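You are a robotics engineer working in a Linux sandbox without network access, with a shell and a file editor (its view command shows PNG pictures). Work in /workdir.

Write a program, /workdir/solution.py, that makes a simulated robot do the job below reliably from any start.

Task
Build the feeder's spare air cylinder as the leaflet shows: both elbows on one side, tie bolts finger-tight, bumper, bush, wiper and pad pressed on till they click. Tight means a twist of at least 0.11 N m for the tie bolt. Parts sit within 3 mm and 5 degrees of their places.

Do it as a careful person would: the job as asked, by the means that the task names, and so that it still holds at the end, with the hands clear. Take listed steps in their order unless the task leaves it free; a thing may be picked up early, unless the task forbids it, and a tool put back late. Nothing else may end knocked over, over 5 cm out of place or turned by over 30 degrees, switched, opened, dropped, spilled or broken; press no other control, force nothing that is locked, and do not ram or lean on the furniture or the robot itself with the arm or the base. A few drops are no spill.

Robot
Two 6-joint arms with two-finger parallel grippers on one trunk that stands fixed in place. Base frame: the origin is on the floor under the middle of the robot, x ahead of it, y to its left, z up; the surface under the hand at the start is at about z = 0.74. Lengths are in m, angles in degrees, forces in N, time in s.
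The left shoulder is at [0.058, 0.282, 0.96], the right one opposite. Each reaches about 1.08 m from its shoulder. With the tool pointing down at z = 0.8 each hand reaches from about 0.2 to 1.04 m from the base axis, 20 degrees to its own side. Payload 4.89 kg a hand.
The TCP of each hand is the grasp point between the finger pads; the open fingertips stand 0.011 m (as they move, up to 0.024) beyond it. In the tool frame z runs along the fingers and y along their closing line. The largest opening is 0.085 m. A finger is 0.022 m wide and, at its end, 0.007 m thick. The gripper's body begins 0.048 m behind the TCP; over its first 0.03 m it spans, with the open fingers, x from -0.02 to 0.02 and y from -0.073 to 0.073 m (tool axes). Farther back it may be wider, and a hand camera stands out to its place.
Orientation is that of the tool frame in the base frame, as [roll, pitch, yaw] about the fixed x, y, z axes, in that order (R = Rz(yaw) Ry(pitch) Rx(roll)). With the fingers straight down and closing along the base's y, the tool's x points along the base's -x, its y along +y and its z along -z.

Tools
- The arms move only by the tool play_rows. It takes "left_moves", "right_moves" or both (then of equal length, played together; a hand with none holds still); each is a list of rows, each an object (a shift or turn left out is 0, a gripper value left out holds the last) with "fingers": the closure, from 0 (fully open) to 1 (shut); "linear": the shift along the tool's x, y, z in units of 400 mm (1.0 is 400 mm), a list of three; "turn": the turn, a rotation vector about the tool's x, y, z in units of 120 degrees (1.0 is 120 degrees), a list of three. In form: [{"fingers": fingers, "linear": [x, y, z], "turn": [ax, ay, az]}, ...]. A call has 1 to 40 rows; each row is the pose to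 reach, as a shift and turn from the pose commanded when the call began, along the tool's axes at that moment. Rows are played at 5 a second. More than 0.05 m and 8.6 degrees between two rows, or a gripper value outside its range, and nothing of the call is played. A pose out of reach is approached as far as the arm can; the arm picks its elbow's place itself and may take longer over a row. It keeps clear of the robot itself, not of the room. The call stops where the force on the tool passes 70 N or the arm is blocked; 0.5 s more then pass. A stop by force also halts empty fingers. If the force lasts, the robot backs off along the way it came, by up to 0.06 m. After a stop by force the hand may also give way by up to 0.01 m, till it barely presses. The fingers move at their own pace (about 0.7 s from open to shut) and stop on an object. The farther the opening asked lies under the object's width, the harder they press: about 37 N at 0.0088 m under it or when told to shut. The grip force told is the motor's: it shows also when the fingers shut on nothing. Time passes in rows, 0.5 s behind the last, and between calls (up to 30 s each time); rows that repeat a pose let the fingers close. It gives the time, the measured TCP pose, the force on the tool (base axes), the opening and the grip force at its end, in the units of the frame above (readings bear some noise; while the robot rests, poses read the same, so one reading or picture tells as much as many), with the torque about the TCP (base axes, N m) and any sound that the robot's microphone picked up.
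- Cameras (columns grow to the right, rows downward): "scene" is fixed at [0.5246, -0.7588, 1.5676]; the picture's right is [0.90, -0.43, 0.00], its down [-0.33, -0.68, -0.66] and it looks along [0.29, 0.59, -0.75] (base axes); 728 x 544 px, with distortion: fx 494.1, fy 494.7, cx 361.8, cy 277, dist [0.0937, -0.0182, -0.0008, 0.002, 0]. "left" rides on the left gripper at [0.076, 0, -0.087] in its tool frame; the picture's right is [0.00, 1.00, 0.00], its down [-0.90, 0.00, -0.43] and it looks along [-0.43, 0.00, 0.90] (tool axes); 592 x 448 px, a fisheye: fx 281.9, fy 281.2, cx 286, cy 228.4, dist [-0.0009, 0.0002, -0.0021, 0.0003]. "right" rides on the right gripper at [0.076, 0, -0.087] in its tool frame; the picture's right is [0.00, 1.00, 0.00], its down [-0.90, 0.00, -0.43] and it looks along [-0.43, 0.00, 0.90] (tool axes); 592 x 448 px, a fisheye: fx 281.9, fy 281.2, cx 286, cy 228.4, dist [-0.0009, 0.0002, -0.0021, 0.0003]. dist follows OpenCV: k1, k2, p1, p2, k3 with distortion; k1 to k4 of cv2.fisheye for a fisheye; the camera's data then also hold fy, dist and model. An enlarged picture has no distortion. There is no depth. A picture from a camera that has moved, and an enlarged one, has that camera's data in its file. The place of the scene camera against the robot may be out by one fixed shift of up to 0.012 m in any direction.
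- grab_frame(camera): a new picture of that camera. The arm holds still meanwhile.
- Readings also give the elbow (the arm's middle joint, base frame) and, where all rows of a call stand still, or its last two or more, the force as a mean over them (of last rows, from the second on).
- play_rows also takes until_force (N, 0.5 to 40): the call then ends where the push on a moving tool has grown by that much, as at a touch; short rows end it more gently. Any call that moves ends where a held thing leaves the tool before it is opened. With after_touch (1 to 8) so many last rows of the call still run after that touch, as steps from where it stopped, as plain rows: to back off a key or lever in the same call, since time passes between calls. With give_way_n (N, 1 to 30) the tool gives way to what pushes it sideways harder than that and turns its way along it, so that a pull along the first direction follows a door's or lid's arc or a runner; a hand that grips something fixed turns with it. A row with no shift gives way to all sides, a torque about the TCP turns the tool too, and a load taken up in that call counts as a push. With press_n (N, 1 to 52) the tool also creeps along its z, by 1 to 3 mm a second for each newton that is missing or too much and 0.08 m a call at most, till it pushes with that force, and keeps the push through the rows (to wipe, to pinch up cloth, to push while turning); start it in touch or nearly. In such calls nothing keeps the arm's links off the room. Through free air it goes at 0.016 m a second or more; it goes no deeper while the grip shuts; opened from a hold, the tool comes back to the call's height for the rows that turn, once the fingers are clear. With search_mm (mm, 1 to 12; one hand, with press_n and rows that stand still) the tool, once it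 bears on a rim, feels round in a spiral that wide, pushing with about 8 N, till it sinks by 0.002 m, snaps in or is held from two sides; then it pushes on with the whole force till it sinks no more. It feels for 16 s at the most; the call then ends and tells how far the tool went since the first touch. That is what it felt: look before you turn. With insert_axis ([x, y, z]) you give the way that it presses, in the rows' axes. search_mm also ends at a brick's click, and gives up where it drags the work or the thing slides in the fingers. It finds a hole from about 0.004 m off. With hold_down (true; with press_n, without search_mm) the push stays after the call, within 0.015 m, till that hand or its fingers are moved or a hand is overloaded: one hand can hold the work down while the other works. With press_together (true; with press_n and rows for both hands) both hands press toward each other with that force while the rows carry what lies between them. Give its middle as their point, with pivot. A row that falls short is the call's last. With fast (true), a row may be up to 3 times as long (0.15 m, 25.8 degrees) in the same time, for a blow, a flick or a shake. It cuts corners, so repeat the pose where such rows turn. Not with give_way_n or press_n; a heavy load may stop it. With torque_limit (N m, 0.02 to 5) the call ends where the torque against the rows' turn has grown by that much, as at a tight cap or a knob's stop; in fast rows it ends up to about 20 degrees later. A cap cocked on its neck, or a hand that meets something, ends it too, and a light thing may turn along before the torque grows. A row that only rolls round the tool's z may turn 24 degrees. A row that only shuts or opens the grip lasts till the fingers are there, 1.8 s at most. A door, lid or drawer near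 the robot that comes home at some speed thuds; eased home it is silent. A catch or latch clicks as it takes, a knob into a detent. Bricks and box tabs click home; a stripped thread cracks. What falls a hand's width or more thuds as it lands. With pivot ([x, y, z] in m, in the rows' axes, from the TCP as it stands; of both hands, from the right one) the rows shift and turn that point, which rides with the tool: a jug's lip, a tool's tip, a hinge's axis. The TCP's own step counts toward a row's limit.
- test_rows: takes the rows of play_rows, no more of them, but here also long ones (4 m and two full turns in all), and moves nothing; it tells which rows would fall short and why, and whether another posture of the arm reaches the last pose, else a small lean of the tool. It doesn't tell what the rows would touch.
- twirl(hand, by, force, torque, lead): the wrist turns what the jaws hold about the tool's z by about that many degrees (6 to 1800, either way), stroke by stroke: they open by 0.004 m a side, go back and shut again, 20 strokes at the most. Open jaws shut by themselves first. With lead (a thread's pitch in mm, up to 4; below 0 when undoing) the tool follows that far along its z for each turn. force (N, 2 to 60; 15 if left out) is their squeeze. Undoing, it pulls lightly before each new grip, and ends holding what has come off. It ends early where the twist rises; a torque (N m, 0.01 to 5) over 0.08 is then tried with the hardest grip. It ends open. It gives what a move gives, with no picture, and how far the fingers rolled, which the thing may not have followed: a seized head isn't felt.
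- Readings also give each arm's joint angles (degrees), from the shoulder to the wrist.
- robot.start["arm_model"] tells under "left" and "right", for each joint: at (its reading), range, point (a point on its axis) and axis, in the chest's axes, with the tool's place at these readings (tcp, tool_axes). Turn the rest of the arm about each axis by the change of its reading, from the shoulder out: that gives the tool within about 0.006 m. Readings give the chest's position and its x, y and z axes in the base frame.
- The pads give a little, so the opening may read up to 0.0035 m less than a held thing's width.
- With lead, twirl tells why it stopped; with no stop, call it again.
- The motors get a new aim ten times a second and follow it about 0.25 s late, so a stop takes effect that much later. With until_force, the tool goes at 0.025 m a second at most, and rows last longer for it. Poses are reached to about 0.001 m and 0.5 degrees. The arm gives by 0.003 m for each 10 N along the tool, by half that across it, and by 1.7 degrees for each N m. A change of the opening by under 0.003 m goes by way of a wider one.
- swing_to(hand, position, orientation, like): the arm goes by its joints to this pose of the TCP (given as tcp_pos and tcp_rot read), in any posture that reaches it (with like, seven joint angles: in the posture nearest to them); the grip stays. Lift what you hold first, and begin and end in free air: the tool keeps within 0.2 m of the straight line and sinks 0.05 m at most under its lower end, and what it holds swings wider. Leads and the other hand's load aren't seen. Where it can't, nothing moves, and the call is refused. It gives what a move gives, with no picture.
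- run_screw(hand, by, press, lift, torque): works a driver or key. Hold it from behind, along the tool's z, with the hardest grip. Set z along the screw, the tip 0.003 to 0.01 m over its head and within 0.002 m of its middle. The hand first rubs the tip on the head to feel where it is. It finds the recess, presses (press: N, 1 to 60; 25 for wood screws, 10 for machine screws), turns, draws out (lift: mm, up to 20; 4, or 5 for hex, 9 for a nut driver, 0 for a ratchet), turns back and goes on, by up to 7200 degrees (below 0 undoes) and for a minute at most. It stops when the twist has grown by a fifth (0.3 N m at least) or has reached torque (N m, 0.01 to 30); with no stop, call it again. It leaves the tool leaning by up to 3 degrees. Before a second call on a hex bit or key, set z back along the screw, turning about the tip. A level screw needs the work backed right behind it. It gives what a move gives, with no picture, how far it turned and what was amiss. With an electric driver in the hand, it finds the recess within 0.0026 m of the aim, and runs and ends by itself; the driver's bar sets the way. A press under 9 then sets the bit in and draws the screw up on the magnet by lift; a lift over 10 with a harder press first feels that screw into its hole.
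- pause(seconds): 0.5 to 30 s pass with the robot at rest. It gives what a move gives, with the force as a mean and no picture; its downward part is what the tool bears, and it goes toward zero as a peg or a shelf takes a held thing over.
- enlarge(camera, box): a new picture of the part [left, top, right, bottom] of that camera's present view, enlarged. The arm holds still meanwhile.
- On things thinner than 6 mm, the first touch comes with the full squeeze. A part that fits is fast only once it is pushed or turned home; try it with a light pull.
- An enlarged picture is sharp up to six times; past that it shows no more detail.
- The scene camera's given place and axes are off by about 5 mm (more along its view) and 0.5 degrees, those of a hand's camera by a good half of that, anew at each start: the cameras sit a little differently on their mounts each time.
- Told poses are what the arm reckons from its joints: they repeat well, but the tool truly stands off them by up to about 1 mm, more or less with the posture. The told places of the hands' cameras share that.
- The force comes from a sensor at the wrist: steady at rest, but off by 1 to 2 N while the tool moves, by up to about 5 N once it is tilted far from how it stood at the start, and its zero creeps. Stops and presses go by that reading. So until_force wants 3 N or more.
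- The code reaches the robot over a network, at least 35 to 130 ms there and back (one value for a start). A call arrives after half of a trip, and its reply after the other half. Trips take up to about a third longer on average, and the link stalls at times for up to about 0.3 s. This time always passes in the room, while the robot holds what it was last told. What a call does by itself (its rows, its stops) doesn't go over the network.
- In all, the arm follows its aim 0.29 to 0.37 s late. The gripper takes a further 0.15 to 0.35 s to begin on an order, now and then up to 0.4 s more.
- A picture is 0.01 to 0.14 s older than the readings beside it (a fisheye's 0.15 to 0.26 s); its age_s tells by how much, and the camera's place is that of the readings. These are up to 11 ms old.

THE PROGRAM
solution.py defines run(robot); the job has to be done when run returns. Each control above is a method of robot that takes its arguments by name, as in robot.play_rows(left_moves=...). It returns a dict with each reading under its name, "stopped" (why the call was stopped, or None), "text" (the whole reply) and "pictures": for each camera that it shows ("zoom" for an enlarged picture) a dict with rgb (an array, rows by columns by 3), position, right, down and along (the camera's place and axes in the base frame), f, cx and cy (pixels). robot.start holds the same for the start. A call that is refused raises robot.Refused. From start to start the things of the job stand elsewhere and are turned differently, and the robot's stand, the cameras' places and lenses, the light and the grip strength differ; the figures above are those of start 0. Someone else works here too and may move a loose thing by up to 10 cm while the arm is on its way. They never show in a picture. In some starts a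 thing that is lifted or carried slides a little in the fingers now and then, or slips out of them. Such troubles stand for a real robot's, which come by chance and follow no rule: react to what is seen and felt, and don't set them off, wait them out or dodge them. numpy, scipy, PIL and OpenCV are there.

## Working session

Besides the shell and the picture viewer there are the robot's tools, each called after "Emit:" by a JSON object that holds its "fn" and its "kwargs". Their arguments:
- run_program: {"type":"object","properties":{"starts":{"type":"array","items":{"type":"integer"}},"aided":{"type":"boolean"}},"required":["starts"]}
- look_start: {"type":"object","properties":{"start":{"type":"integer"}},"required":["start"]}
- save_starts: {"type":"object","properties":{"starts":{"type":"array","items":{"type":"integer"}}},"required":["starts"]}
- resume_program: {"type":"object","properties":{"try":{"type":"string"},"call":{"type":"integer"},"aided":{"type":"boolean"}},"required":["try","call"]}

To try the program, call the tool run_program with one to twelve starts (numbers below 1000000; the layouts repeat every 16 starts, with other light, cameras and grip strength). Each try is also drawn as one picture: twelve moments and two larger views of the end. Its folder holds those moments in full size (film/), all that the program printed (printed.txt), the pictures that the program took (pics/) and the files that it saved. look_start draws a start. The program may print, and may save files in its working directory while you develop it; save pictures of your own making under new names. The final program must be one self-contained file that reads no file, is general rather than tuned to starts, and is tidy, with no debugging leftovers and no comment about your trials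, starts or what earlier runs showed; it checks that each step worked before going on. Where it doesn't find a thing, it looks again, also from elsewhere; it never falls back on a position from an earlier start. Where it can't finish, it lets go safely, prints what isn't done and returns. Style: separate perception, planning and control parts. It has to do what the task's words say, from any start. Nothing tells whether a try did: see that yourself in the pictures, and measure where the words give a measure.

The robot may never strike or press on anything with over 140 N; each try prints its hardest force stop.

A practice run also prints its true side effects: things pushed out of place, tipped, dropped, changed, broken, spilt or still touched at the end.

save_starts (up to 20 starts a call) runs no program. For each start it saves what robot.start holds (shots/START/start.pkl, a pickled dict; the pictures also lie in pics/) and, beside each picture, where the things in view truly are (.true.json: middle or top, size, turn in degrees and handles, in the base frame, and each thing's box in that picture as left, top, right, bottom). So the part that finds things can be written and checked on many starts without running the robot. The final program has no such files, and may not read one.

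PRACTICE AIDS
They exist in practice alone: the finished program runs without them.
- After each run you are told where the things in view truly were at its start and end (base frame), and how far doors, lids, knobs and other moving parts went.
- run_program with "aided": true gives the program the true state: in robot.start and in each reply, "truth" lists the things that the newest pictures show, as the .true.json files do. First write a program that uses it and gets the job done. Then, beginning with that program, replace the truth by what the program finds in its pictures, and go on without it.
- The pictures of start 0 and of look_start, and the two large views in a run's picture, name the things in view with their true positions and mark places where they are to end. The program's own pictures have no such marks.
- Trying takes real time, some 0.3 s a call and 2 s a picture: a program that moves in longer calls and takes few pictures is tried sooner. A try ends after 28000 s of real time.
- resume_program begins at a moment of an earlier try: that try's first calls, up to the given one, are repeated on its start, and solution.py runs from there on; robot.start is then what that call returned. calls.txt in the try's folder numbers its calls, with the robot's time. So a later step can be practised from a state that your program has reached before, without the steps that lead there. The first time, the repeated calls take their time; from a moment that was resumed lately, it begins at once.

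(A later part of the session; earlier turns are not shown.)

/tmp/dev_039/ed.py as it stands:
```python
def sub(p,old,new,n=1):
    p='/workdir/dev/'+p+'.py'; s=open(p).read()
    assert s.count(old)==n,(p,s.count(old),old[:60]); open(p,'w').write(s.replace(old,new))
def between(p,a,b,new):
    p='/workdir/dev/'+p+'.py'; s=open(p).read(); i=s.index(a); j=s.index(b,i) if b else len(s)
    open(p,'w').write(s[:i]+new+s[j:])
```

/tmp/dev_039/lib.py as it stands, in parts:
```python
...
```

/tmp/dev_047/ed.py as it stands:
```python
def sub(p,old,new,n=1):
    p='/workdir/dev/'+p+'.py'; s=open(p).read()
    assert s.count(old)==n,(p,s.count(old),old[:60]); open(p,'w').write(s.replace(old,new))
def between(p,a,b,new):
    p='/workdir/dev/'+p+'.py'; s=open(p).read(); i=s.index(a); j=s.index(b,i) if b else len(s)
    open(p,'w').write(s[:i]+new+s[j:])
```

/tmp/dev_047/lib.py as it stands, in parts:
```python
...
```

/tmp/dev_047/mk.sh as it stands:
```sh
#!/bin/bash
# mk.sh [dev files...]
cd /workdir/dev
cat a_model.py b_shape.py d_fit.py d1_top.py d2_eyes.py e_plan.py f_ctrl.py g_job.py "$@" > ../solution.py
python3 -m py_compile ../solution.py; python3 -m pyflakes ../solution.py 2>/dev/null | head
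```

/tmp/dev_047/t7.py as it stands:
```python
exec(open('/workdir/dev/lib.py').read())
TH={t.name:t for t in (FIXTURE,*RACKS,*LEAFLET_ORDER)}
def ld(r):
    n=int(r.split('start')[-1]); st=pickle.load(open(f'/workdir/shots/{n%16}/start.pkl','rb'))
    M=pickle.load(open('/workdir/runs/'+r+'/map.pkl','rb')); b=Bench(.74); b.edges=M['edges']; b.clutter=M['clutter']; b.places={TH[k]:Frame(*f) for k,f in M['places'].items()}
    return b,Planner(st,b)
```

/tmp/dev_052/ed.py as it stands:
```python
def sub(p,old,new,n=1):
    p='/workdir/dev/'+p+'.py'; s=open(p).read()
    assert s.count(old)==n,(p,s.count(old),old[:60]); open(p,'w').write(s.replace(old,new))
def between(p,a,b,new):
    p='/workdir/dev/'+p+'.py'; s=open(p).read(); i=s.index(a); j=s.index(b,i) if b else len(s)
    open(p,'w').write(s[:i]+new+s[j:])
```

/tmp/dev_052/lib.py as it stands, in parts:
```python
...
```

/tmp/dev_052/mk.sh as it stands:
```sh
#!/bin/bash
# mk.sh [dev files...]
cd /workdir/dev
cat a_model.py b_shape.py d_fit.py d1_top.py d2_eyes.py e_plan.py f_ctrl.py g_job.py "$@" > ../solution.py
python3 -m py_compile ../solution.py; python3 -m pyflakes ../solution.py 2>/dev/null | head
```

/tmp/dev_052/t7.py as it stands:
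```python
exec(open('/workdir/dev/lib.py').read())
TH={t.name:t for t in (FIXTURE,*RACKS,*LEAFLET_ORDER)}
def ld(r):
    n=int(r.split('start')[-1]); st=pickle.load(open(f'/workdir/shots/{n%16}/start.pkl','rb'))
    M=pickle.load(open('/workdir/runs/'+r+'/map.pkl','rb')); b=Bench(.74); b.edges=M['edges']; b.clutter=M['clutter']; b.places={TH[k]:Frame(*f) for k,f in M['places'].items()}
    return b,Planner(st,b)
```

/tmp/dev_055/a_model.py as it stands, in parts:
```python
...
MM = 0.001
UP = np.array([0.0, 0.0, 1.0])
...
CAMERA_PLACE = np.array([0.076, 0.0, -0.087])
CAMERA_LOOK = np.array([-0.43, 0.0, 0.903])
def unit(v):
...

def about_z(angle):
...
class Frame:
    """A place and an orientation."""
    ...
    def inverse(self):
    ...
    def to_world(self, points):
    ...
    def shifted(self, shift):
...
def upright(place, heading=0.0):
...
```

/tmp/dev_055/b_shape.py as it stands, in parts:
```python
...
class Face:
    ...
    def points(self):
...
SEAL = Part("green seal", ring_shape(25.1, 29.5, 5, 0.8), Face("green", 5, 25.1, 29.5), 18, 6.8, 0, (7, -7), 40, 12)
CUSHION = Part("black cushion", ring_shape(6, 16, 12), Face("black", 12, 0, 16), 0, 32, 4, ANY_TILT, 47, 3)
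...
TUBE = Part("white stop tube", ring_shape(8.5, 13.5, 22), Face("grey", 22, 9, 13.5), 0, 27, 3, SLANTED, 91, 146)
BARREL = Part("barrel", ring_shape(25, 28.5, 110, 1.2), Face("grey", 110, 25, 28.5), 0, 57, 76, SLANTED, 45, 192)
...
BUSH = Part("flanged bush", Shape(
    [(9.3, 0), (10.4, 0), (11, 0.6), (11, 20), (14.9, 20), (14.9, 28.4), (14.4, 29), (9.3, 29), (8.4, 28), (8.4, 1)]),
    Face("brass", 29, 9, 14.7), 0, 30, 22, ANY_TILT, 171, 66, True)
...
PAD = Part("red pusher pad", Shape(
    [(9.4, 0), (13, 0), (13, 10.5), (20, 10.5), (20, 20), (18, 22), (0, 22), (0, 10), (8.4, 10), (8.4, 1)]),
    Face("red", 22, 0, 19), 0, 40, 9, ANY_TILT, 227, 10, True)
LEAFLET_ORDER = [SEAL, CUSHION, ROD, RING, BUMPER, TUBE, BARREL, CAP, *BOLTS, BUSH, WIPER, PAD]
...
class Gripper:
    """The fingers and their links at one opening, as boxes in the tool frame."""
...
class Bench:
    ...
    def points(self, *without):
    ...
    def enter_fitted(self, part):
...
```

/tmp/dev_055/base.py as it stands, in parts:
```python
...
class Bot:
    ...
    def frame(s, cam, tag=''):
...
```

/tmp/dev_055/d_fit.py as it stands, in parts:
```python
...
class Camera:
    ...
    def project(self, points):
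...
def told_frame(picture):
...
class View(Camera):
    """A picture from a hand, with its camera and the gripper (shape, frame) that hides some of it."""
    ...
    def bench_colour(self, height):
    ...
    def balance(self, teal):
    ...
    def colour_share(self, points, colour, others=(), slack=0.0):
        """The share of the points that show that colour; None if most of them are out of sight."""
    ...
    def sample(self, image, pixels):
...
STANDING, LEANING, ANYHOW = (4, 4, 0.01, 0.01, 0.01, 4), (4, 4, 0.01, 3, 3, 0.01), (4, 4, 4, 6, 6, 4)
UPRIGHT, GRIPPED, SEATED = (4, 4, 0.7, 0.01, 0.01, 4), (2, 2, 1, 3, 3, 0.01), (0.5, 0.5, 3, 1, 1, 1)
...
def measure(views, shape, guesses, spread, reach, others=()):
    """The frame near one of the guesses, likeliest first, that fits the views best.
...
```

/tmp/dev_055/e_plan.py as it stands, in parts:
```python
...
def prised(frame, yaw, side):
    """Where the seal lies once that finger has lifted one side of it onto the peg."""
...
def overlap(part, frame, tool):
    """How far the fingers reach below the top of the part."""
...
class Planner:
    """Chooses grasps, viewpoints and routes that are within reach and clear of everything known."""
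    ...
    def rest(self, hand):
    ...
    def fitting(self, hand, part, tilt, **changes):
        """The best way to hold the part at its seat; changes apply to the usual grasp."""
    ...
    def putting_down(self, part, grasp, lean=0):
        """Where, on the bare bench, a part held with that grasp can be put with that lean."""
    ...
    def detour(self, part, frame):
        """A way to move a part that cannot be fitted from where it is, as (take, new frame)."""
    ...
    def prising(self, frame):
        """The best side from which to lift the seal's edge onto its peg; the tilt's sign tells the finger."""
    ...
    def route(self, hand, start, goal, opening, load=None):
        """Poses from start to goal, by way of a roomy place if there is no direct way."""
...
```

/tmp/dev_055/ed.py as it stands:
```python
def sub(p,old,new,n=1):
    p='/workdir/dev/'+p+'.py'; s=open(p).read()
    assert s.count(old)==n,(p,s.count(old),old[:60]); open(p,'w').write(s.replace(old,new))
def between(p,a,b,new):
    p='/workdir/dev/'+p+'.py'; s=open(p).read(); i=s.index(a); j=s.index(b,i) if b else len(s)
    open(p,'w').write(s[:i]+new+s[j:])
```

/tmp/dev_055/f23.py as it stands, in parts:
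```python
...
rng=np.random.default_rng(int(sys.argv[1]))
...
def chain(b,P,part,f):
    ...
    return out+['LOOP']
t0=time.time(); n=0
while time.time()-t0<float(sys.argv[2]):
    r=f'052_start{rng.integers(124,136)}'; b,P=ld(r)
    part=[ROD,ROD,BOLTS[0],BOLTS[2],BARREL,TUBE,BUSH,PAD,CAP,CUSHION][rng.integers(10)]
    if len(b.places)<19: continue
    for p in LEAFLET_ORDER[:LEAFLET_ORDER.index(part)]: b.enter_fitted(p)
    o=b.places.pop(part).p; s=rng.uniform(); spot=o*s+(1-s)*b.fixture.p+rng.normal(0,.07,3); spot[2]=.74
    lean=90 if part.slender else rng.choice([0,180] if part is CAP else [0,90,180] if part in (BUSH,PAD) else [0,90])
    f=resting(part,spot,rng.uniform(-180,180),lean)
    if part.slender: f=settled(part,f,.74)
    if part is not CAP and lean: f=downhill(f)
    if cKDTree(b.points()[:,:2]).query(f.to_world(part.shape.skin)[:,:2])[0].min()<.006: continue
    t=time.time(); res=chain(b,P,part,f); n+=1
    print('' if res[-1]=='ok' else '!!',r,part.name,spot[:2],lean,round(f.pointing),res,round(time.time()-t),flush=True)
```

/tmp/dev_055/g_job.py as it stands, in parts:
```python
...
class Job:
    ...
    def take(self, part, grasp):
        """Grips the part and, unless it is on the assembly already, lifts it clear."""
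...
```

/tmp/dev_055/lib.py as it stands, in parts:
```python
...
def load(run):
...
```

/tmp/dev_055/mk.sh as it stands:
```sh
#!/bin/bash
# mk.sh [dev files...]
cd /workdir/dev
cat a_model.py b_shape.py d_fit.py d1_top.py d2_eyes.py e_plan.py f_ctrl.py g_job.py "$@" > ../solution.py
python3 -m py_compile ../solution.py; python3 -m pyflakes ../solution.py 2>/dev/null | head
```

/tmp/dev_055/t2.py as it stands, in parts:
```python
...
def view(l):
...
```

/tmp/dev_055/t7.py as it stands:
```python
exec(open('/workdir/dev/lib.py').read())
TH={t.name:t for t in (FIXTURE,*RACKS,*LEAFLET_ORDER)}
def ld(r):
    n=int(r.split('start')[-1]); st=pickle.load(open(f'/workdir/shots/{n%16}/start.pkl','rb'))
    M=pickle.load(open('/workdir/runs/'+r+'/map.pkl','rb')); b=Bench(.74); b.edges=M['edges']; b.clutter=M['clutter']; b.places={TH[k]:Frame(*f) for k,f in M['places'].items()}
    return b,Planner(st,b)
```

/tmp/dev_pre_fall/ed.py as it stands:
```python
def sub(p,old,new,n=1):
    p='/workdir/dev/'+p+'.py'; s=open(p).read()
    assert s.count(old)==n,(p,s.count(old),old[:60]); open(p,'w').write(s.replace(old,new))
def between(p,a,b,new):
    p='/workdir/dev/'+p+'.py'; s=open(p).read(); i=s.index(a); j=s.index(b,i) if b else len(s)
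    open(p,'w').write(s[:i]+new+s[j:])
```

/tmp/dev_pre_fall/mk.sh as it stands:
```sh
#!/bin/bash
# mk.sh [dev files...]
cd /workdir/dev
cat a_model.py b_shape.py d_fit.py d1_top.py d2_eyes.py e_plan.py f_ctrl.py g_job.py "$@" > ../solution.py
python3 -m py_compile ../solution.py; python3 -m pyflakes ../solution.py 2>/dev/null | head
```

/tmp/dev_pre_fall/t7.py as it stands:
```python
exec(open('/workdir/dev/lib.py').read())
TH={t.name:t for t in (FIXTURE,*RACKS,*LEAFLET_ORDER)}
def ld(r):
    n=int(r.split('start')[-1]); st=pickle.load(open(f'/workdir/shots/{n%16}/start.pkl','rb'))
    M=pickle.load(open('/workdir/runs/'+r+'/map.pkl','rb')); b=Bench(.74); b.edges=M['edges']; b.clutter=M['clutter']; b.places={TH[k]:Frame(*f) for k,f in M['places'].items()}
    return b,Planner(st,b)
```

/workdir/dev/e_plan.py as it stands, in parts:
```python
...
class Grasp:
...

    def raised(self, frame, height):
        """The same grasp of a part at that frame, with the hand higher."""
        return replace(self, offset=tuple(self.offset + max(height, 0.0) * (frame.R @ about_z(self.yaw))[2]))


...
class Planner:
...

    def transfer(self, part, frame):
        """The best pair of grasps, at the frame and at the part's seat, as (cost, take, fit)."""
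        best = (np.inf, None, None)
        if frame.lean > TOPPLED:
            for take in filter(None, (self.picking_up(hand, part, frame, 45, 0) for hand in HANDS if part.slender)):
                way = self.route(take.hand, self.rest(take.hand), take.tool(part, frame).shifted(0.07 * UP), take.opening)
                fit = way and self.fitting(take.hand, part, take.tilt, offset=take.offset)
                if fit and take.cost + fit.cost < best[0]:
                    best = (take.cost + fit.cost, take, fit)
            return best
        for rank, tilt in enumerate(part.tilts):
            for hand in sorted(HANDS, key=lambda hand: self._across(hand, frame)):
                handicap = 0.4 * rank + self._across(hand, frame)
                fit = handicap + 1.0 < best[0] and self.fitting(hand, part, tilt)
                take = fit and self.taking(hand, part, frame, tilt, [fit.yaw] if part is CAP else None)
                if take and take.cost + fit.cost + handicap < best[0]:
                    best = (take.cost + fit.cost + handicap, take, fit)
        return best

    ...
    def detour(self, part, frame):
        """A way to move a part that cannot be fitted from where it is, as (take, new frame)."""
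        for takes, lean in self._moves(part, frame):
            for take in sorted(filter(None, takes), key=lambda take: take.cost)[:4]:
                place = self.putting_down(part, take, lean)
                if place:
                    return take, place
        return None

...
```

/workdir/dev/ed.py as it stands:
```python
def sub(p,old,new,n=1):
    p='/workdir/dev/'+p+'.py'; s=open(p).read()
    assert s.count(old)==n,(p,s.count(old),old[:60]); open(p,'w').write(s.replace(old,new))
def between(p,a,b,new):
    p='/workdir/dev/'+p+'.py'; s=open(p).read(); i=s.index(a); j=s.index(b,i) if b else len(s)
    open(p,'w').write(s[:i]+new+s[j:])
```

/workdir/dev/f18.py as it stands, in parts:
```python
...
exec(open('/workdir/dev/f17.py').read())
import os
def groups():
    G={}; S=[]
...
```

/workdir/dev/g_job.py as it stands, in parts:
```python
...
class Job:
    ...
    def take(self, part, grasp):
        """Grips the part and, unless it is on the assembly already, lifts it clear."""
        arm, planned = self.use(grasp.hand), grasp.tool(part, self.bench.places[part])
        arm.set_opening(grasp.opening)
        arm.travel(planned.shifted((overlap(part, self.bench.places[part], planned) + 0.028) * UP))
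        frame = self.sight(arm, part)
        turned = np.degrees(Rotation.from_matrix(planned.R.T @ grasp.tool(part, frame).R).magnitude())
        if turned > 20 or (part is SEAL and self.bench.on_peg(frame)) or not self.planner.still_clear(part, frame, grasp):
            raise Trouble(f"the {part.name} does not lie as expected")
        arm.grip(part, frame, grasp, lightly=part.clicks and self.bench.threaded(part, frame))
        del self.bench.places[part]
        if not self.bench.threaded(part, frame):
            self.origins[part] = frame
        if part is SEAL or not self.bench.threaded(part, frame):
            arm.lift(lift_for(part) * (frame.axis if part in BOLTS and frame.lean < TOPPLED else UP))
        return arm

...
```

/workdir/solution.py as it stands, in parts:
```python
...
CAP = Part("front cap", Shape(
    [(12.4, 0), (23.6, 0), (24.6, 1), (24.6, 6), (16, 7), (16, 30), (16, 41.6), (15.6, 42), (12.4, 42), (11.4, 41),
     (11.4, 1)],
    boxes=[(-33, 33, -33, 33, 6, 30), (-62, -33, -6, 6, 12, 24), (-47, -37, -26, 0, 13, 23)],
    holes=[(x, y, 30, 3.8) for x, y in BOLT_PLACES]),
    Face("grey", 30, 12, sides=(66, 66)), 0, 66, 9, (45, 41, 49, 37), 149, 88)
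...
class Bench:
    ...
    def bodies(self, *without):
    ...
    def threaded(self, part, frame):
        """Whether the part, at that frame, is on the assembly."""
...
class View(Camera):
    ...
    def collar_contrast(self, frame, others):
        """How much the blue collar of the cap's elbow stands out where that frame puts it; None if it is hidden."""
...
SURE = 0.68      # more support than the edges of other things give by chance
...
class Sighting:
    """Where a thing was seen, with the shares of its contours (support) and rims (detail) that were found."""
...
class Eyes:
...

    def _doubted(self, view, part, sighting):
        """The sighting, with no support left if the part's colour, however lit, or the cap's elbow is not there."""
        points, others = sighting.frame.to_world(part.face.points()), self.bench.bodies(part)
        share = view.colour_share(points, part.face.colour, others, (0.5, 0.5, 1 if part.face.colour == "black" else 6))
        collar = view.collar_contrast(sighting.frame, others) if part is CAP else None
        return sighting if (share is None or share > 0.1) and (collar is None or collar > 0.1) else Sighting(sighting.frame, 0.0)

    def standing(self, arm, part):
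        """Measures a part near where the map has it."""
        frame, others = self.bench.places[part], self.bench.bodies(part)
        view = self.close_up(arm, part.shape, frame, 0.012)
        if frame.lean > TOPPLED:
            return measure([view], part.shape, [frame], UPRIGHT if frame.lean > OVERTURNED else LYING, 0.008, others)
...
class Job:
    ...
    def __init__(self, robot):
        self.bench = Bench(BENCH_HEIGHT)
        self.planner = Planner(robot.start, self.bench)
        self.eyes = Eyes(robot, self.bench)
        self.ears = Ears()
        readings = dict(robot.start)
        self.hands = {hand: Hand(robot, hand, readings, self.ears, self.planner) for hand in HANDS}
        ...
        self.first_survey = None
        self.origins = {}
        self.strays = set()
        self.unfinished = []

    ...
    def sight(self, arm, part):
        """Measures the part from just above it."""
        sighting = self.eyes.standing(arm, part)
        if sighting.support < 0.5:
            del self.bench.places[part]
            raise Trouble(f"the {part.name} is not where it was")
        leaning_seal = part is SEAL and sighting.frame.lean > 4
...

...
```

View /workdir/pics/m.png

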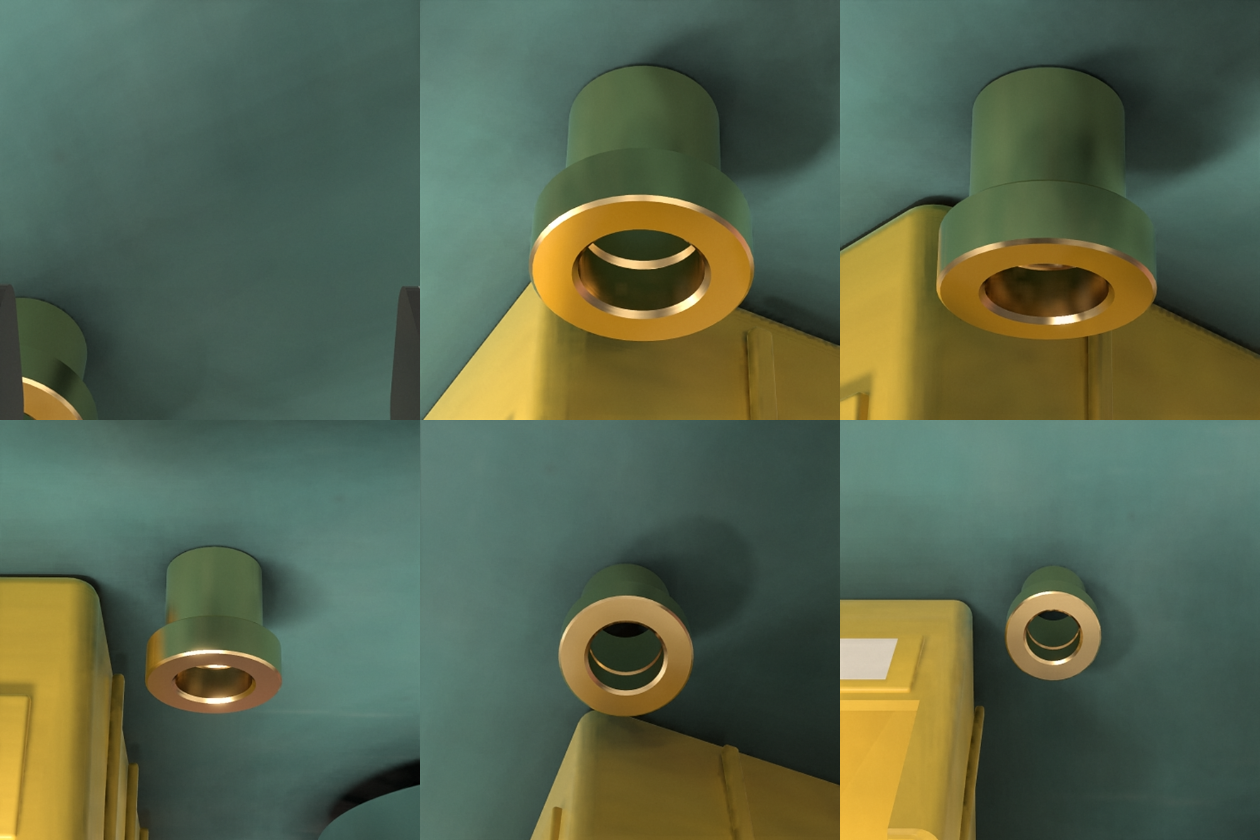

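```bash
cd /workdir; sed -n 1,150p dev/d_fit.py
```

```text
# ======================================================================================
# Perception
# ======================================================================================

class Camera:
    """The lens of a picture, put at a frame whose axes are right, down and along."""

    def __init__(self, picture, frame):
        self.frame = frame
        self.focal = np.array([picture["f"], picture.get("fy", picture["f"])], float)
        self.centre = np.array([picture["cx"], picture["cy"]], float)
        self.model, self.dist = picture.get("model"), picture.get("dist")
        self.size = np.array(np.shape(picture["rgb"])[1::-1])

    def project(self, points):
        local = self.frame.to_local(points)
        if self.model == "fisheye":
            r = np.linalg.norm(local[..., :2], axis=-1, keepdims=True) + 1e-12
            t = np.arctan2(r, local[..., 2:])
            flat = local[..., :2] / r * t * np.polyval(np.r_[self.dist[::-1], 1], t * t)
        else:
            flat = local[..., :2] / np.maximum(local[..., 2:], 1e-4)
            if self.dist is not None:
                k1, k2, p1, p2, k3 = self.dist
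                r2 = np.minimum((flat ** 2).sum(-1, keepdims=True), 2.0)
                skew = np.array([p2, p1])
                flat = flat * (1 + r2 * (k1 + r2 * (k2 + r2 * k3)) + 2 * (flat @ skew)[..., None]) + r2 * skew
        return self.centre + self.focal * flat

    def within(self, pixels, border=4):
        inside = ((pixels > border) & (pixels < self.size - 1 - border)).all(-1)
        if self.model == "fisheye":
            inside &= np.linalg.norm(pixels - self.centre, axis=-1) < 0.98 * self.focal[0]
        return inside


def told_frame(picture):
    axes = np.array([picture["right"], picture["down"], picture["along"]], float).T
    return Frame(np.array(picture["position"], float), Rotation.from_matrix(axes).as_matrix())


# Ranges of redness, blueness and lightness: logarithms, taken against the teal of the bench.
COLOURS = {
    "teal": ((-0.14, 0.14), (-0.08, 0.1), (-0.75, 0.7)),
    "slate": ((0.09, 0.4), (-0.1, 0.1), (-1.5, 0.1)),
    "grey": ((0.15, 0.43), (-0.04, 0.12), (-0.4, 1.5)),
    "black": ((0.13, 0.43), (-0.08, 0.12), (-3.0, -0.3)),
    "green": ((-0.4, 0.26), (-0.6, -0.14), (-1.0, 0.5)),
    "brown": ((0.45, 0.74), (-0.27, -0.02), (-1.3, -0.05)),
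    "orange": ((0.3, 0.95), (-1.6, -0.33), (-0.5, 1.0)),
    "blue": ((-0.6, 0.32), (0.15, 1.0), (-1.0, 0.5)),
    "red": ((0.62, 1.8), (-0.12, 0.14), (-1.2, 0.3)),
    "brass": ((0.0, 0.48), (-0.45, -0.04), (-0.6, 1.5)),
    "wood": ((0.3, 0.62), (-0.45, -0.09), (-0.5, 0.8)),
}


def likeness(hues, colour, slack=0.0):
    """How well hues match a colour, from 0 to 1; slack widens its ranges."""
    low, high = np.array(COLOURS[colour], np.float32).T
    margins = np.minimum(hues - low, high - hues) / np.array([0.06, 0.05, 0.15], np.float32) + np.float32(slack)
    return np.clip(0.5 + np.minimum(np.minimum(margins[..., 0], margins[..., 1]), margins[..., 2]), 0, 1)


def edge_field(tones, floor):
    """The direction of edges as a doubled angle (cosine, sine), fading out where they are faint."""
    gx, gy = (cv2.Sobel(tones, cv2.CV_32F, *order, scale=1 / 8) for order in ((1, 0), (0, 1)))
    xx, yy, xy = ((a * b) @ np.ones(3, np.float32) for a, b in ((gx, gx), (gy, gy), (gx, gy)))
    return np.dstack([xx - yy, 2 * xy]) / (np.sqrt(xx + yy) + np.float32(floor))[..., None] ** 2


class View(Camera):
    """A picture from a hand, with its camera and the gripper (shape, frame) that hides some of it."""

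    def __init__(self, picture, hand, frame, gripper):
        super().__init__(picture, frame)
        self.hand = hand
        self.rgb = np.asarray(picture["rgb"], np.float32)
        self.tones = cv2.GaussianBlur(np.sqrt(self.rgb + 12) * 22, (0, 0), 0.9)
        self.gripper = gripper
        self.hues = None

    def bench_colour(self, height):
        x, y = np.mgrid[0.45:1.0:0.02, -0.55:0.55:0.02]
        points = np.dstack([x, y, 0 * x + height]).reshape(-1, 3)
        points = points[unit(self.frame.p - points)[:, 2] > 0.65]
        return np.median(self.sample(self.rgb, self.project(points[self.sees(points)])), axis=0)

    def balance(self, teal):
        red, green, blue = cv2.split(np.log((cv2.GaussianBlur(self.rgb, (0, 0), 0.5) + 10) / (teal + 10)))
        self.hues = np.dstack([red - green, blue - green, green])

    def colour_share(self, points, colour, others=(), slack=0.0):
        """The share of the points that show that colour; None if most of them are out of sight."""
        seen = self.sees(points, others)
        if seen.mean() < 0.3:
            return None
        return float(likeness(self.sample(self.hues, self.project(points[seen])), colour, slack).mean())

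    def stem_contrast(self, thing, frame):
        """How much the bright stem of the thing's elbow stands out where that frame puts it."""
        (tip, _), _, heights = thing.shape.boxes[-2]
        stem = frame.to_world(np.linspace([tip, 0, heights.mean()], [tip + 0.011, 0, heights.mean()], 6))
        if not self.sees(stem).all():
            return 0.0
        across = np.linspace(-0.01, 0.01, 21)[:, None, None] * unit(np.cross(frame.R[:, 0], self.frame.p - stem[0]))
        paleness = self.sample(self.hues, self.project(stem + across)).mean(1) @ [2, 0, 1]
        return float((paleness[6:15] - np.maximum(paleness[:9], paleness[12:])).max())

    def collar_contrast(self, frame, others):
        """How much the blue collar of the cap's elbow stands out where that frame puts it; None if it is hidden."""
        if not self.sees(frame.to_world(CAP_COLLAR), [(CAP_BLOCK, frame), *others]).all():
            return None
        x, y = np.mgrid[-12:13, -12:13]
        points = frame.to_world(CAP_COLLAR.mean(0)) + np.dstack([x, y, 0 * x]) * MM @ self.frame.R.T
        blueness = self.sample(self.hues, self.project(points))[..., 1]
        return float(np.percentile(blueness[np.hypot(x, y) < 6], 92) - np.median(blueness))

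    def sample(self, image, pixels):
        flat = np.clip(pixels, -10, 5000).reshape(len(pixels), -1, 2).astype(np.float32)
        values = cv2.remap(image, flat, None, cv2.INTER_LINEAR, borderMode=cv2.BORDER_REPLICATE)
        return values.reshape(pixels.shape[:-1] + image.shape[2:])

    def pixels_per_metre(self, point):
        return self.focal[0] / np.linalg.norm(point - self.frame.p)

    def sees(self, points, bodies=()):
        """Which points lie in the picture with neither the gripper nor the bodies (shape, frame) in front."""
        seen = self.within(self.project(points))
        towards = self.frame.p - points[seen]
        far = np.linalg.norm(towards, axis=1, keepdims=True)
        steps = np.r_[np.arange(0.5, 4, 0.7), np.arange(4, 30, 1.5), np.arange(30, 300, 3.0)] * MM
        near_points, near_camera = (points[seen, None] + unit(towards)[:, None] * along[..., None] for along in (
            np.minimum(steps, far - 0.02), np.maximum(far - np.arange(0.04, 0.16, 0.0015), 0.0005)))
        clear = np.ones(len(far), bool)
        for rays, (shape, frame) in [(near_camera, self.gripper)] + [(near_points, body) for body in bodies]:
            clear[clear] = ~shape.contains(frame.to_local(rays[clear])).any(1)
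        seen[seen] = clear
        return seen


class Outline:
    """The edges of one thing that one view should show."""

    def __init__(self, view, shape, frame, others=()):
        self.view = view
        points, tangents, contour = shape.outline(frame.to_local(view.frame.p))
        seen = view.sees(frame.to_world(points), [(shape, frame)] + list(others))
```

```bash
cd /workdir; export OMP_NUM_THREADS=1; cat > dev/pv.py <<'E'
exec(open('/workdir/dev/lib.py').read())
look=unit(CAMERA_LOOK); MOUNT=Frame(CAMERA_PLACE, np.array([[0, 1, 0], np.cross(look, [0, 1, 0]), look]).T)
def pview(path,hand='right',opening=.044):
    p=json.load(open(path[:-4]+'.json')); p['rgb']=cv2.imread(path)[...,::-1]
    fr=told_frame(p); return View(p,hand,fr,(Gripper(opening,.7*MM),fr@MOUNT.inverse()))
def teal(run,hand):
    return np.median([pview(f,hand,.085).bench_colour(.74) for f in glob.glob(f'/workdir/runs/{run}/pics/*_{hand}.png') if not '/000' in f],axis=0)
E
python3 - <<'E'
exec(open('/workdir/dev/pv.py').read())
r='055_start144'; t=teal(r,'right'); print(t)
for n in (1045,1071,1115,1159,1203,1246,1227,1230,1236):
    v=pview(f'/workdir/runs/{r}/pics/{n}_zoom.png'); v.balance(t)
    s=measure([v],BUSH.shape,[upright([.971,-.421,.74])],UPRIGHT,.01)
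    pts=s.frame.to_world(BUSH.face.points())
    print(n,s.frame.p,round(s.support,2),round(s.detail,2),v.colour_share(pts,'brass',(),(.5,.5,6)),np.median(v.sample(v.hues,v.project(pts)),axis=0))
E
```

```text
[124.25  163.656 150.312]
1045 [ 0.97  -0.422  0.74 ] 0.34 0.31 0.04780828580260277 [ 0.57  -0.973 -0.259]
1071 [ 0.971 -0.421  0.74 ] 0.38 0.3 0.06161022186279297 [ 0.573 -1.007 -0.395]
1115 [ 0.97  -0.422  0.74 ] 0.35 0.31 0.05980449169874191 [ 0.58  -0.998 -0.372]
1159 [ 0.97  -0.422  0.74 ] 0.3 0.28 0.04594658315181732 [ 0.569 -0.965 -0.328]
1203 [ 0.97  -0.422  0.74 ] 0.36 0.33 0.04633690416812897 [ 0.579 -0.995 -0.369]
1246 [ 0.97  -0.422  0.74 ] 0.36 0.31 0.0037878789007663727 [ 0.575 -1.037 -0.518]
1227 [ 0.969 -0.424  0.74 ] 0.43 0.36 0.2785901725292206 [ 0.559 -0.268 -0.564]
1230 [ 0.97 -0.42  0.74] 0.44 0.47 0.5548112392425537 [ 0.473 -0.433 -0.276]
1236 [ 0.968 -0.423  0.74 ] 0.53 0.54 0.9826107621192932 [ 0.435 -0.299 -0.186]
```

```bash
cd /workdir; export OMP_NUM_THREADS=1; sed -n 150,270p dev/d_fit.py; python3 - <<'E'
exec(open('/workdir/dev/pv.py').read())
r='055_start144'; t=teal(r,'right'); print(t)
for n in (1045,1246,1230):
    v=pview(f'/workdir/runs/{r}/pics/{n}_zoom.png'); v.balance(t); print(v.size)
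    s=measure([v],BUSH.shape,[upright([.971,-.421,.74])],ANYHOW,.01)
    s=measure([v],BUSH.shape,[s.frame],ANYHOW,.003)
    print(n,s.frame.p,s.frame.lean,round(s.support,2),round(s.detail,2))
E
```

```text
        seen = view.sees(frame.to_world(points), [(shape, frame)] + list(others))
        self.points, self.tangents, self.contour = points[seen], tangents[seen], contour[seen]
        self.scale = view.pixels_per_metre(frame.to_world((self.points if seen.any() else points).mean(0)))

    def __len__(self):
        return len(self.points)

    def pixels(self, frame):
        return self.view.project(frame.to_world(self.points))

    def drawn(self, frame):
        pixels = self.pixels(frame)
        along = unit(self.view.project(frame.to_world(self.points + 1e-4 * self.tangents)) - pixels)
        return pixels, along[:, ::-1] * [1, -1]

    def doubled(self, normals):
        """The normals as doubled angles, with more weight on the contours."""
        x, y = normals.T
        return np.c_[x * x - y * y, 2 * x * y] * np.where(self.contour, 1.0, 0.4)[:, None]

    def crossings(self, pixels, normals, reach):
        """Edges of the picture across each point: offsets along the normal and strengths, 0 to 1."""
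        steps = np.arange(-np.ceil(reach) - 2, np.ceil(reach) + 2.1, 0.5)
        across = pixels[:, None] + normals[:, None] * steps[None, :, None]
        along = (normals[:, ::-1] * [-1, 1])[:, None]
        lanes = [self.view.sample(self.view.tones, across + k * along) for k in (-2.5, -1, 1, 2.5)]
        tones = np.mean(lanes, axis=0)
        slope = np.linalg.norm(tones[:, 2:] - tones[:, :-2], axis=-1)
        askew = np.linalg.norm(lanes[2] - lanes[1], axis=-1)[:, 2:-2] / 2
        before, here, after = slope[:, :-2], slope[:, 1:-1], slope[:, 2:]
        peak = (here >= before) & (here > after) & (here > 1.6 * askew)
        offsets = steps[2:-2] + 0.25 * (after - before) / np.maximum(2 * here - before - after, 1e-6) * peak
        contrast = np.maximum(here - 1.5, 0)
        return offsets, peak * contrast / (contrast + 3.0)

    def best_shift(self, frame, reach):
        """The shift in the picture, of reach metres at most, that lays the outline on edges."""
        pixels, normals = self.drawn(frame)
        reach = reach * self.scale
        cell = max(1.0, reach / 40, 0.25 * MM * self.scale)
        field = edge_field(cv2.GaussianBlur(self.view.tones, (0, 0), 0.6 * cell), 3 / np.sqrt(cell))
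        grid = np.arange(-np.ceil(reach / cell), np.ceil(reach / cell) + 1) * cell
        shifts = np.stack(np.meshgrid(grid, grid), -1).reshape(-1, 2)
        shifts = shifts[np.linalg.norm(shifts, axis=1) <= reach + cell]
        score = (self.view.sample(field, shifts[:, None] + pixels) * self.doubled(normals)).sum((1, 2))
        return shifts[np.argmax(score)]

    def matches(self, frame, reach, shift=0.0):
        """For each point: the nearest clear edge within about reach pixels, its normal and strength."""
        pixels, normals = self.drawn(frame)
        offsets, strength = self.crossings(pixels + shift, normals, reach)
        best = np.argmax(strength * np.exp(-(offsets / reach) ** 2 * 2), axis=1)
        rows = np.arange(len(best))
        return pixels + shift + normals * offsets[rows, best, None], normals, strength[rows, best]


def fit_edges(views, shape, frames_of, spread, reach, others=(), start=None):
    """Finds the values for which frames_of(values), one frame a view, lays the shape on the edges.

    spread tells how far from 0 each value may lie, and reach how far to search in the pictures.
    Gives the values, then the shares of the contours and of the level rims that end on an edge.
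    """
    spread = np.array(spread, float)
    values = np.zeros(len(spread)) if start is None else np.array(start, float)
    outlines = []
    for turn, window in enumerate(np.array([1.0, 1.0, 0.8, 0.6, 0.5, 0.4, 0.3, 0.3, 0.25]) * MM):
        frames = frames_of(values)
        if turn in (0, 1, 4):
            outlines = [Outline(view, shape, frame, others) for view, frame in zip(views, frames)]
        used = [k for k, outline in enumerate(outlines) if outline.contour.sum() >= 12]
        if not used:
            return values, 0.0, 0.0
        found, widths = [], []
        for k in used:
            width = max(2.0, window * outlines[k].scale)
            shift = outlines[k].best_shift(frames[k], reach) if turn == 0 and reach else 0.0
            found.append(outlines[k].matches(frames[k], 1.5 * width, shift))
            widths.append(np.full(len(outlines[k]), width))
        targets, normals, strength = (np.concatenate(part) for part in zip(*found))
        widths = np.concatenate(widths)
        contour = np.concatenate([outlines[k].contour for k in used])
        trust = strength * np.where(contour, 1.0, 0.25)

        def misfit(trial):
            placed = frames_of(trial)
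            return ((np.vstack([outlines[k].pixels(placed[k]) for k in used]) - targets) * normals).sum(1) / widths

        error = misfit(values)
        slopes = np.array([(misfit(values + 0.01 * step) - error) / 0.01 for step in np.diag(spread)]).T
        change = np.zeros(len(spread))
        for round_ in range(5):
            left = error + slopes @ change
            weight = trust / (1 + (left / 0.4) ** 2) if round_ or turn else trust
            change = np.linalg.solve(slopes.T @ (slopes * weight[:, None]) + np.eye(len(spread)),
                                     -slopes.T @ (weight * error) - values / spread)
        values = values + change * spread
    hits = (np.abs(error + slopes @ change) < 0.8) & (strength > 0.2)
    rim = np.concatenate([outlines[k].tangents[:, 2] == 0 for k in used])
    return values, float(hits[contour].mean()), float(hits[rim].sum() / max(rim.sum(), 1))


# How far a thing may be from a guess: mm along its own axes, then degrees about them.
STANDING, LEANING, ANYHOW = (4, 4, 0.01, 0.01, 0.01, 4), (4, 4, 0.01, 3, 3, 0.01), (4, 4, 4, 6, 6, 4)
UPRIGHT, GRIPPED, SEATED = (4, 4, 0.7, 0.01, 0.01, 4), (2, 2, 1, 3, 3, 0.01), (0.5, 0.5, 3, 1, 1, 1)
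FALLEN, LYING = (20, 20, 4, 10, 10, 4), (0.7, 4, 4, 3, 0.01, 0.01)
SURE = 0.68      # more support than the edges of other things give by chance


@dataclass
class Sighting:
    """Where a thing was seen, with the shares of its contours (support) and rims (detail) that were found."""
    frame: Frame
    support: float
    detail: float = 0.0

    @property
    def score(self):
        return (self.support + self.detail) / 2

    def unless_beaten(self, other):
        return other if other.score > self.score + 0.06 else self
[124.25  163.656 150.312]
[592 592]
1045 [ 0.974 -0.427  0.733] 0.5007829885305976 0.84 0.89
[592 592]
1246 [ 0.976 -0.427  0.734] 0.5285569003746124 0.9 0.91
[592 592]
1230 [ 0.972 -0.424  0.73 ] 0.450554511122317 0.85 0.92
```

```bash
cd /workdir; for s in 136 140 146; do echo $s; ls runs/055_start$s/pics | grep png | sort -n | sed 's/.png//; s/_zoom/z/; s/_left/l/; s/_right/r/' | sed -n 22,66p | tr '\n' ' '; echo; done
```

```text
136
080l 085z 095z 105z 111z 116r 121z 127l 130l 133l 139r 142r 146r 151z 159z 167z 172l 176z 184z 186z 195z 198l 202z 210z 219z 222l 226z 234z 244l 248z 256z 264z 269r 273z 281z 290z 293r 298z 305z 314z 317r 321z 329z 331z 339z 
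140
079l 084z 092z 102z 108z 113r 118z 124l 127l 131l 136r 140r 143r 148z 156z 164z 169z 181z 185l 190z 197z 199z 208z 211l 216z 223z 230z 233l 237z 245z 255l 259z 267z 275z 280r 284z 291z 301z 304r 308z 316z 325z 328r 332z 339z 
146
080l 085z 095z 104z 111z 115l 119z 127z 136z 139l 144z 151z 154z 160z 163l 168z 176z 185z 188l 192z 200z 210l 215z 222z 231z 234l 238z 243l 246l 249l 253r 257r 260r 266z 273z 283z 287r 291z 299z 307z 311r 316z 324z 326z 334z 
```

```bash
cd /workdir; rm -f pics/m.png; python3 - <<'E'
import cv2,numpy as np
ims=[cv2.resize(cv2.imread(f'/workdir/runs/055_start{s}/pics/{n:03d}_zoom.png'),(340,340)) for s,n in ((136,121),(146,238),(140,118),(140,148),(140,156),(140,164),(140,169),(140,181))]
cv2.imwrite('/workdir/pics/m.png',np.vstack([np.hstack(ims[:4]),np.hstack(ims[4:])]))
E
```

```text
(no output)
```

View /workdir/pics/m.png

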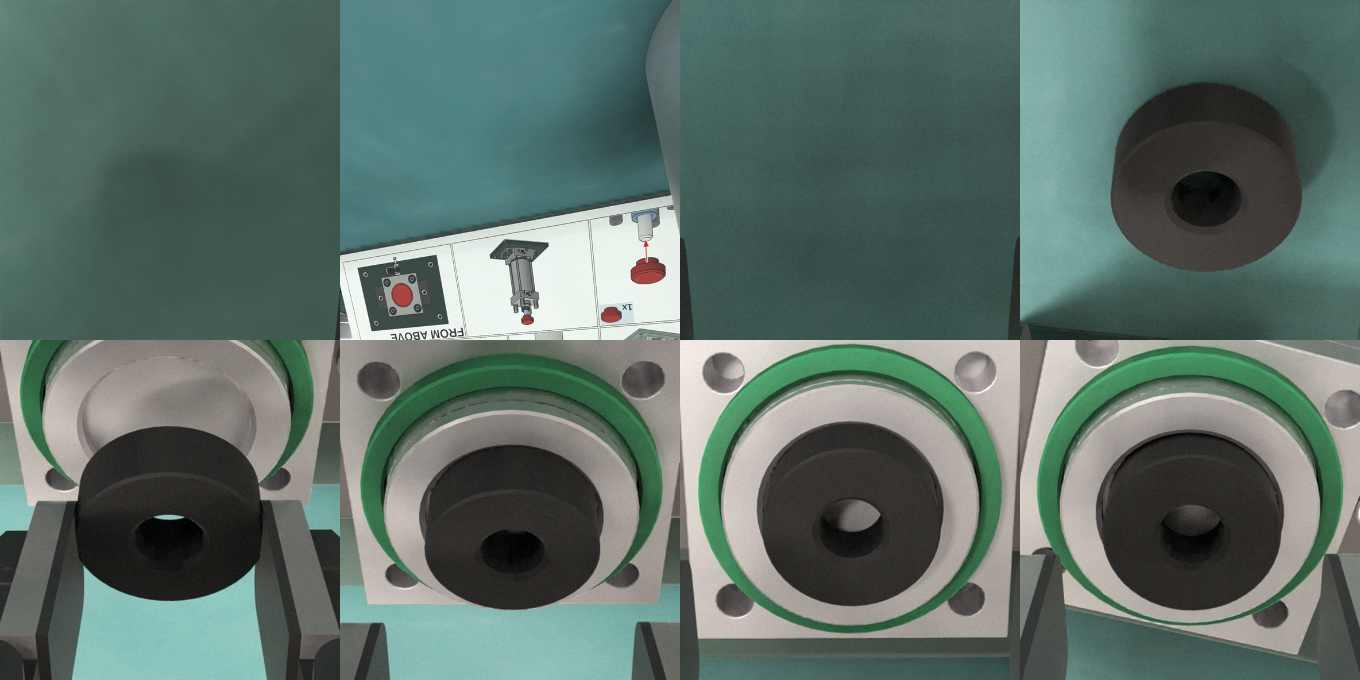

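```bash
cd /workdir; export OMP_NUM_THREADS=1; python3 - <<'E'
exec(open('/workdir/dev/ed.py').read())
sub('d2_eyes','''    def _doubted(self, view, part, sighting):
        """The sighting, with no support left if the part's colour, however lit, or the cap's elbow is not there."""
        points, others = sighting.frame.to_world(part.face.points()), self.bench.bodies(part)
        share = view.colour_share(points, part.face.colour, others, (0.5, 0.5, 1 if part.face.colour == "black" else 6))
        collar = view.collar_contrast(sighting.frame, others) if part is CAP else None
        return sighting if (share is None or share > 0.1) and (collar is None or collar > 0.1) else Sighting(sighting.frame, 0.0)
''','''    def _doubted(self, view, part, sighting):
        """The sighting, with no support left if the part's colour, however lit, or the cap's elbow is not there.

        On the bench a part may mirror the colour of what stands beside it, so clear edges are enough there.
        """
        points, others = sighting.frame.to_world(part.face.points()), self.bench.bodies(part)
        share = view.colour_share(points, part.face.colour, others, (0.5, 0.5, 1 if part.face.colour == "black" else 6))
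        clear = min(sighting.support, sighting.detail) > SURE and not self.bench.threaded(part, sighting.frame)
        collar = view.collar_contrast(sighting.frame, others) if part is CAP else None
        likely = (clear or share is None or share > 0.1) and (collar is None or collar > 0.1)
        return sighting if likely else Sighting(sighting.frame, 0.0)
''')
sub('g_job','''        """Measures the part from just above it."""
        sighting = self.eyes.standing(arm, part)
        if sighting.support < 0.5:
            del self.bench.places[part]
''','''        """Measures the part from just above it; the map decides if it keeps being found where that fails."""
        sighting, mapped = self.eyes.standing(arm, part), self.bench.places[part]
        if sighting.support < 0.5:
            misses = self.misses.setdefault(part, [])
            if sum(np.linalg.norm(miss.p - mapped.p) < 0.005 for miss in misses) > 2:
                return mapped
            misses.append(self.bench.places.pop(part))
''')
sub('g_job','''        self.origins = {}
''','''        self.origins = {}
        self.misses = {}
''')
E
dev/mk.sh; grep -n "def sight" -A14 solution.py
```

```text
2119:    def sight(self, arm, part):
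2120-        """Measures the part from just above it; the map decides if it keeps being found where that fails."""
2121-        sighting, mapped = self.eyes.standing(arm, part), self.bench.places[part]
2122-        if sighting.support < 0.5:
2123-            misses = self.misses.setdefault(part, [])
2124-            if sum(np.linalg.norm(miss.p - mapped.p) < 0.005 for miss in misses) > 2:
2125-                return mapped
2126-            misses.append(self.bench.places.pop(part))
2127-            raise Trouble(f"the {part.name} is not where it was")
2128-        leaning_seal = part is SEAL and sighting.frame.lean > 4
2129-        self.bench.places[part] = downhill(sighting.frame) if leaning_seal else sighting.frame
2130-        return self.bench.places[part]
2131-
2132-    # ---- fetching a part
2133-
```

```bash
cd /workdir; export OMP_NUM_THREADS=1; python3 - <<'E'
s=open('/workdir/dev/f23.py').read().split("t0=time.time(); n=0")[0]
s+='''t0=time.time()
runs=[os.path.basename(os.path.dirname(f)) for f in glob.glob('/workdir/runs/0[45][572]_start1??/map.pkl')]
while time.time()-t0<float(sys.argv[2]):
    r=runs[rng.integers(len(runs))]; b,P=ld(r)
    if len(b.places)<19: continue
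    part=[BARREL,TUBE,BUSH,PAD,CAP,CUSHION][rng.integers(6)]
    for p in LEAFLET_ORDER[:LEAFLET_ORDER.index(part)]: b.enter_fitted(p)
    o=b.places.pop(part); spot=o.p+rng.uniform(.04,.1)*about_z(rng.uniform(0,360))[:,0]
    f=upright(spot,o.heading+rng.uniform(-30,30))
    gap=cKDTree(b.points()[:,:2]).query(f.to_world(part.shape.skin)[:,:2])[0].min()
    if gap<.004: continue
    t=time.time(); res=chain(b,P,part,f)
    print('' if res[-1]=='ok' else '!!',r,part.name,spot[:2],round(f.heading),round(gap,3),res,round(time.time()-t),flush=True)
'''
open('/workdir/dev/f24.py','w').write('import os\n'+s)
E
(python3 dev/f24.py 1 200 > /tmp/o1.txt 2>&1 &  python3 dev/f24.py 2 200 > /tmp/o2.txt 2>&1; wait); cat /tmp/o1.txt /tmp/o2.txt | wc -l; grep -h '!!\|Error' /tmp/o1.txt /tmp/o2.txt; grep -hc "G0\|P0" /tmp/o1.txt
```

```text
276
!! 045_start111 barrel [ 0.922 -0.102] 4 0.009 ['NOWAY-IN left'] 7
3
```

```bash
cd /workdir; export OMP_NUM_THREADS=1; python3 - <<'E'
exec(open('/workdir/dev/ed.py').read())
sub('e_plan','''                way = self.route(take.hand, self.rest(take.hand), take.tool(part, frame).shifted(0.07 * UP), take.opening)
                fit = way and self.fitting(take.hand, part, take.tilt, offset=take.offset)
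                if fit and take.cost + fit.cost < best[0]:
''','''                fit = self.fitting(take.hand, part, take.tilt, offset=take.offset)
                if fit and take.cost + fit.cost < best[0] and self._approachable(part, frame, take):
''')
sub('e_plan','''                if take and take.cost + fit.cost + handicap < best[0]:
''','''                if take and take.cost + fit.cost + handicap < best[0] and self._approachable(part, frame, take):
''')
sub('e_plan','''                place = self.putting_down(part, take, lean)
                if place:''','''                place = self._approachable(part, frame, take) and self.putting_down(part, take, lean)
                if place:''')
sub('e_plan','''    def transfer(self, part, frame):
''','''    def _approachable(self, part, frame, grasp):
        return self.route(grasp.hand, self.rest(grasp.hand), grasp.above(part, frame), grasp.opening) is not None

    def transfer(self, part, frame):
''')
sub('e_plan','''    def raised(self, frame, height):
''','''    def above(self, part, frame):
        """The pose from which the part is measured before the fingers come down on it."""
        tool = self.tool(part, frame)
        return tool.shifted((overlap(part, frame, tool) + 0.028) * UP)

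    def raised(self, frame, height):
''')
sub('g_job','''planned.shifted((overlap(part, self.bench.places[part], planned) + 0.028) * UP))''','''grasp.above(part, self.bench.places[part]))''')
E
python3 - <<'E'
import sys; sys.argv=['',1,0]
exec(open('/workdir/dev/f24.py').read())
b,P=ld('045_start111'); part=BARREL
for p in LEAFLET_ORDER[:LEAFLET_ORDER.index(part)]: b.enter_fitted(p)
for x,y in ((.922,-.102),(.924,-.1),(.92,-.104),(.93,-.09)):
    f=upright([x,y,.74],4); b.places[part]=f; t=time.time(); r=P.transfer(part,f)[1]; print(r and (r.hand,r.yaw,r.tilt,r.cost)); print(chain(b,P,part,f),time.time()-t)
# unchanged choices in the normal layouts
import collections
calls=collections.Counter(); orig=Planner._approachable
def spy(s,part,frame,g):
    ok=orig(s,part,frame,g); calls[ok]+=1
    if not ok: print('veto',r,part.name,g)
    return ok
Planner._approachable=spy
t=time.time()
for r in sorted(runs)[-19:]:
    b,P=ld(r)
    if len(b.places)<19: continue
    for part in LEAFLET_ORDER:
        f=b.places[part]
        if part is SEAL: w=P.prising(f); f=b.places[SEAL]=prised(f,w.yaw,np.sign(w.tilt))
        if P.transfer(part,f)[1] is None: print('detour',r,part.name,P.detour(part,f) is not None)
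        b.enter_fitted(part)
print(calls,time.time()-t)
E
```

```text
('left', np.int64(-90), 49, np.float64(3.521371685121568))
['ok'] 16.03172731399536
('left', np.int64(-90), 49, np.float64(3.3655842746117433))
['ok'] 15.253173112869263
('left', np.int64(-90), 49, np.float64(4.604712631676836))
['ok'] 18.18605899810791
('left', np.int64(-85), 45, np.float64(2.017739399168796))
['ok'] 15.677627801895142
Counter({True: 231}) 193.27533435821533
```

```bash
cd /workdir; export OMP_NUM_THREADS=1; dev/mk.sh; python3 dev/f22.py | grep -c "route on True"; awk 'length>130' solution.py | wc -l; cp -r dev /tmp/dev_056; cp solution.py /tmp/solution_056.py
```

```text
4
0
```

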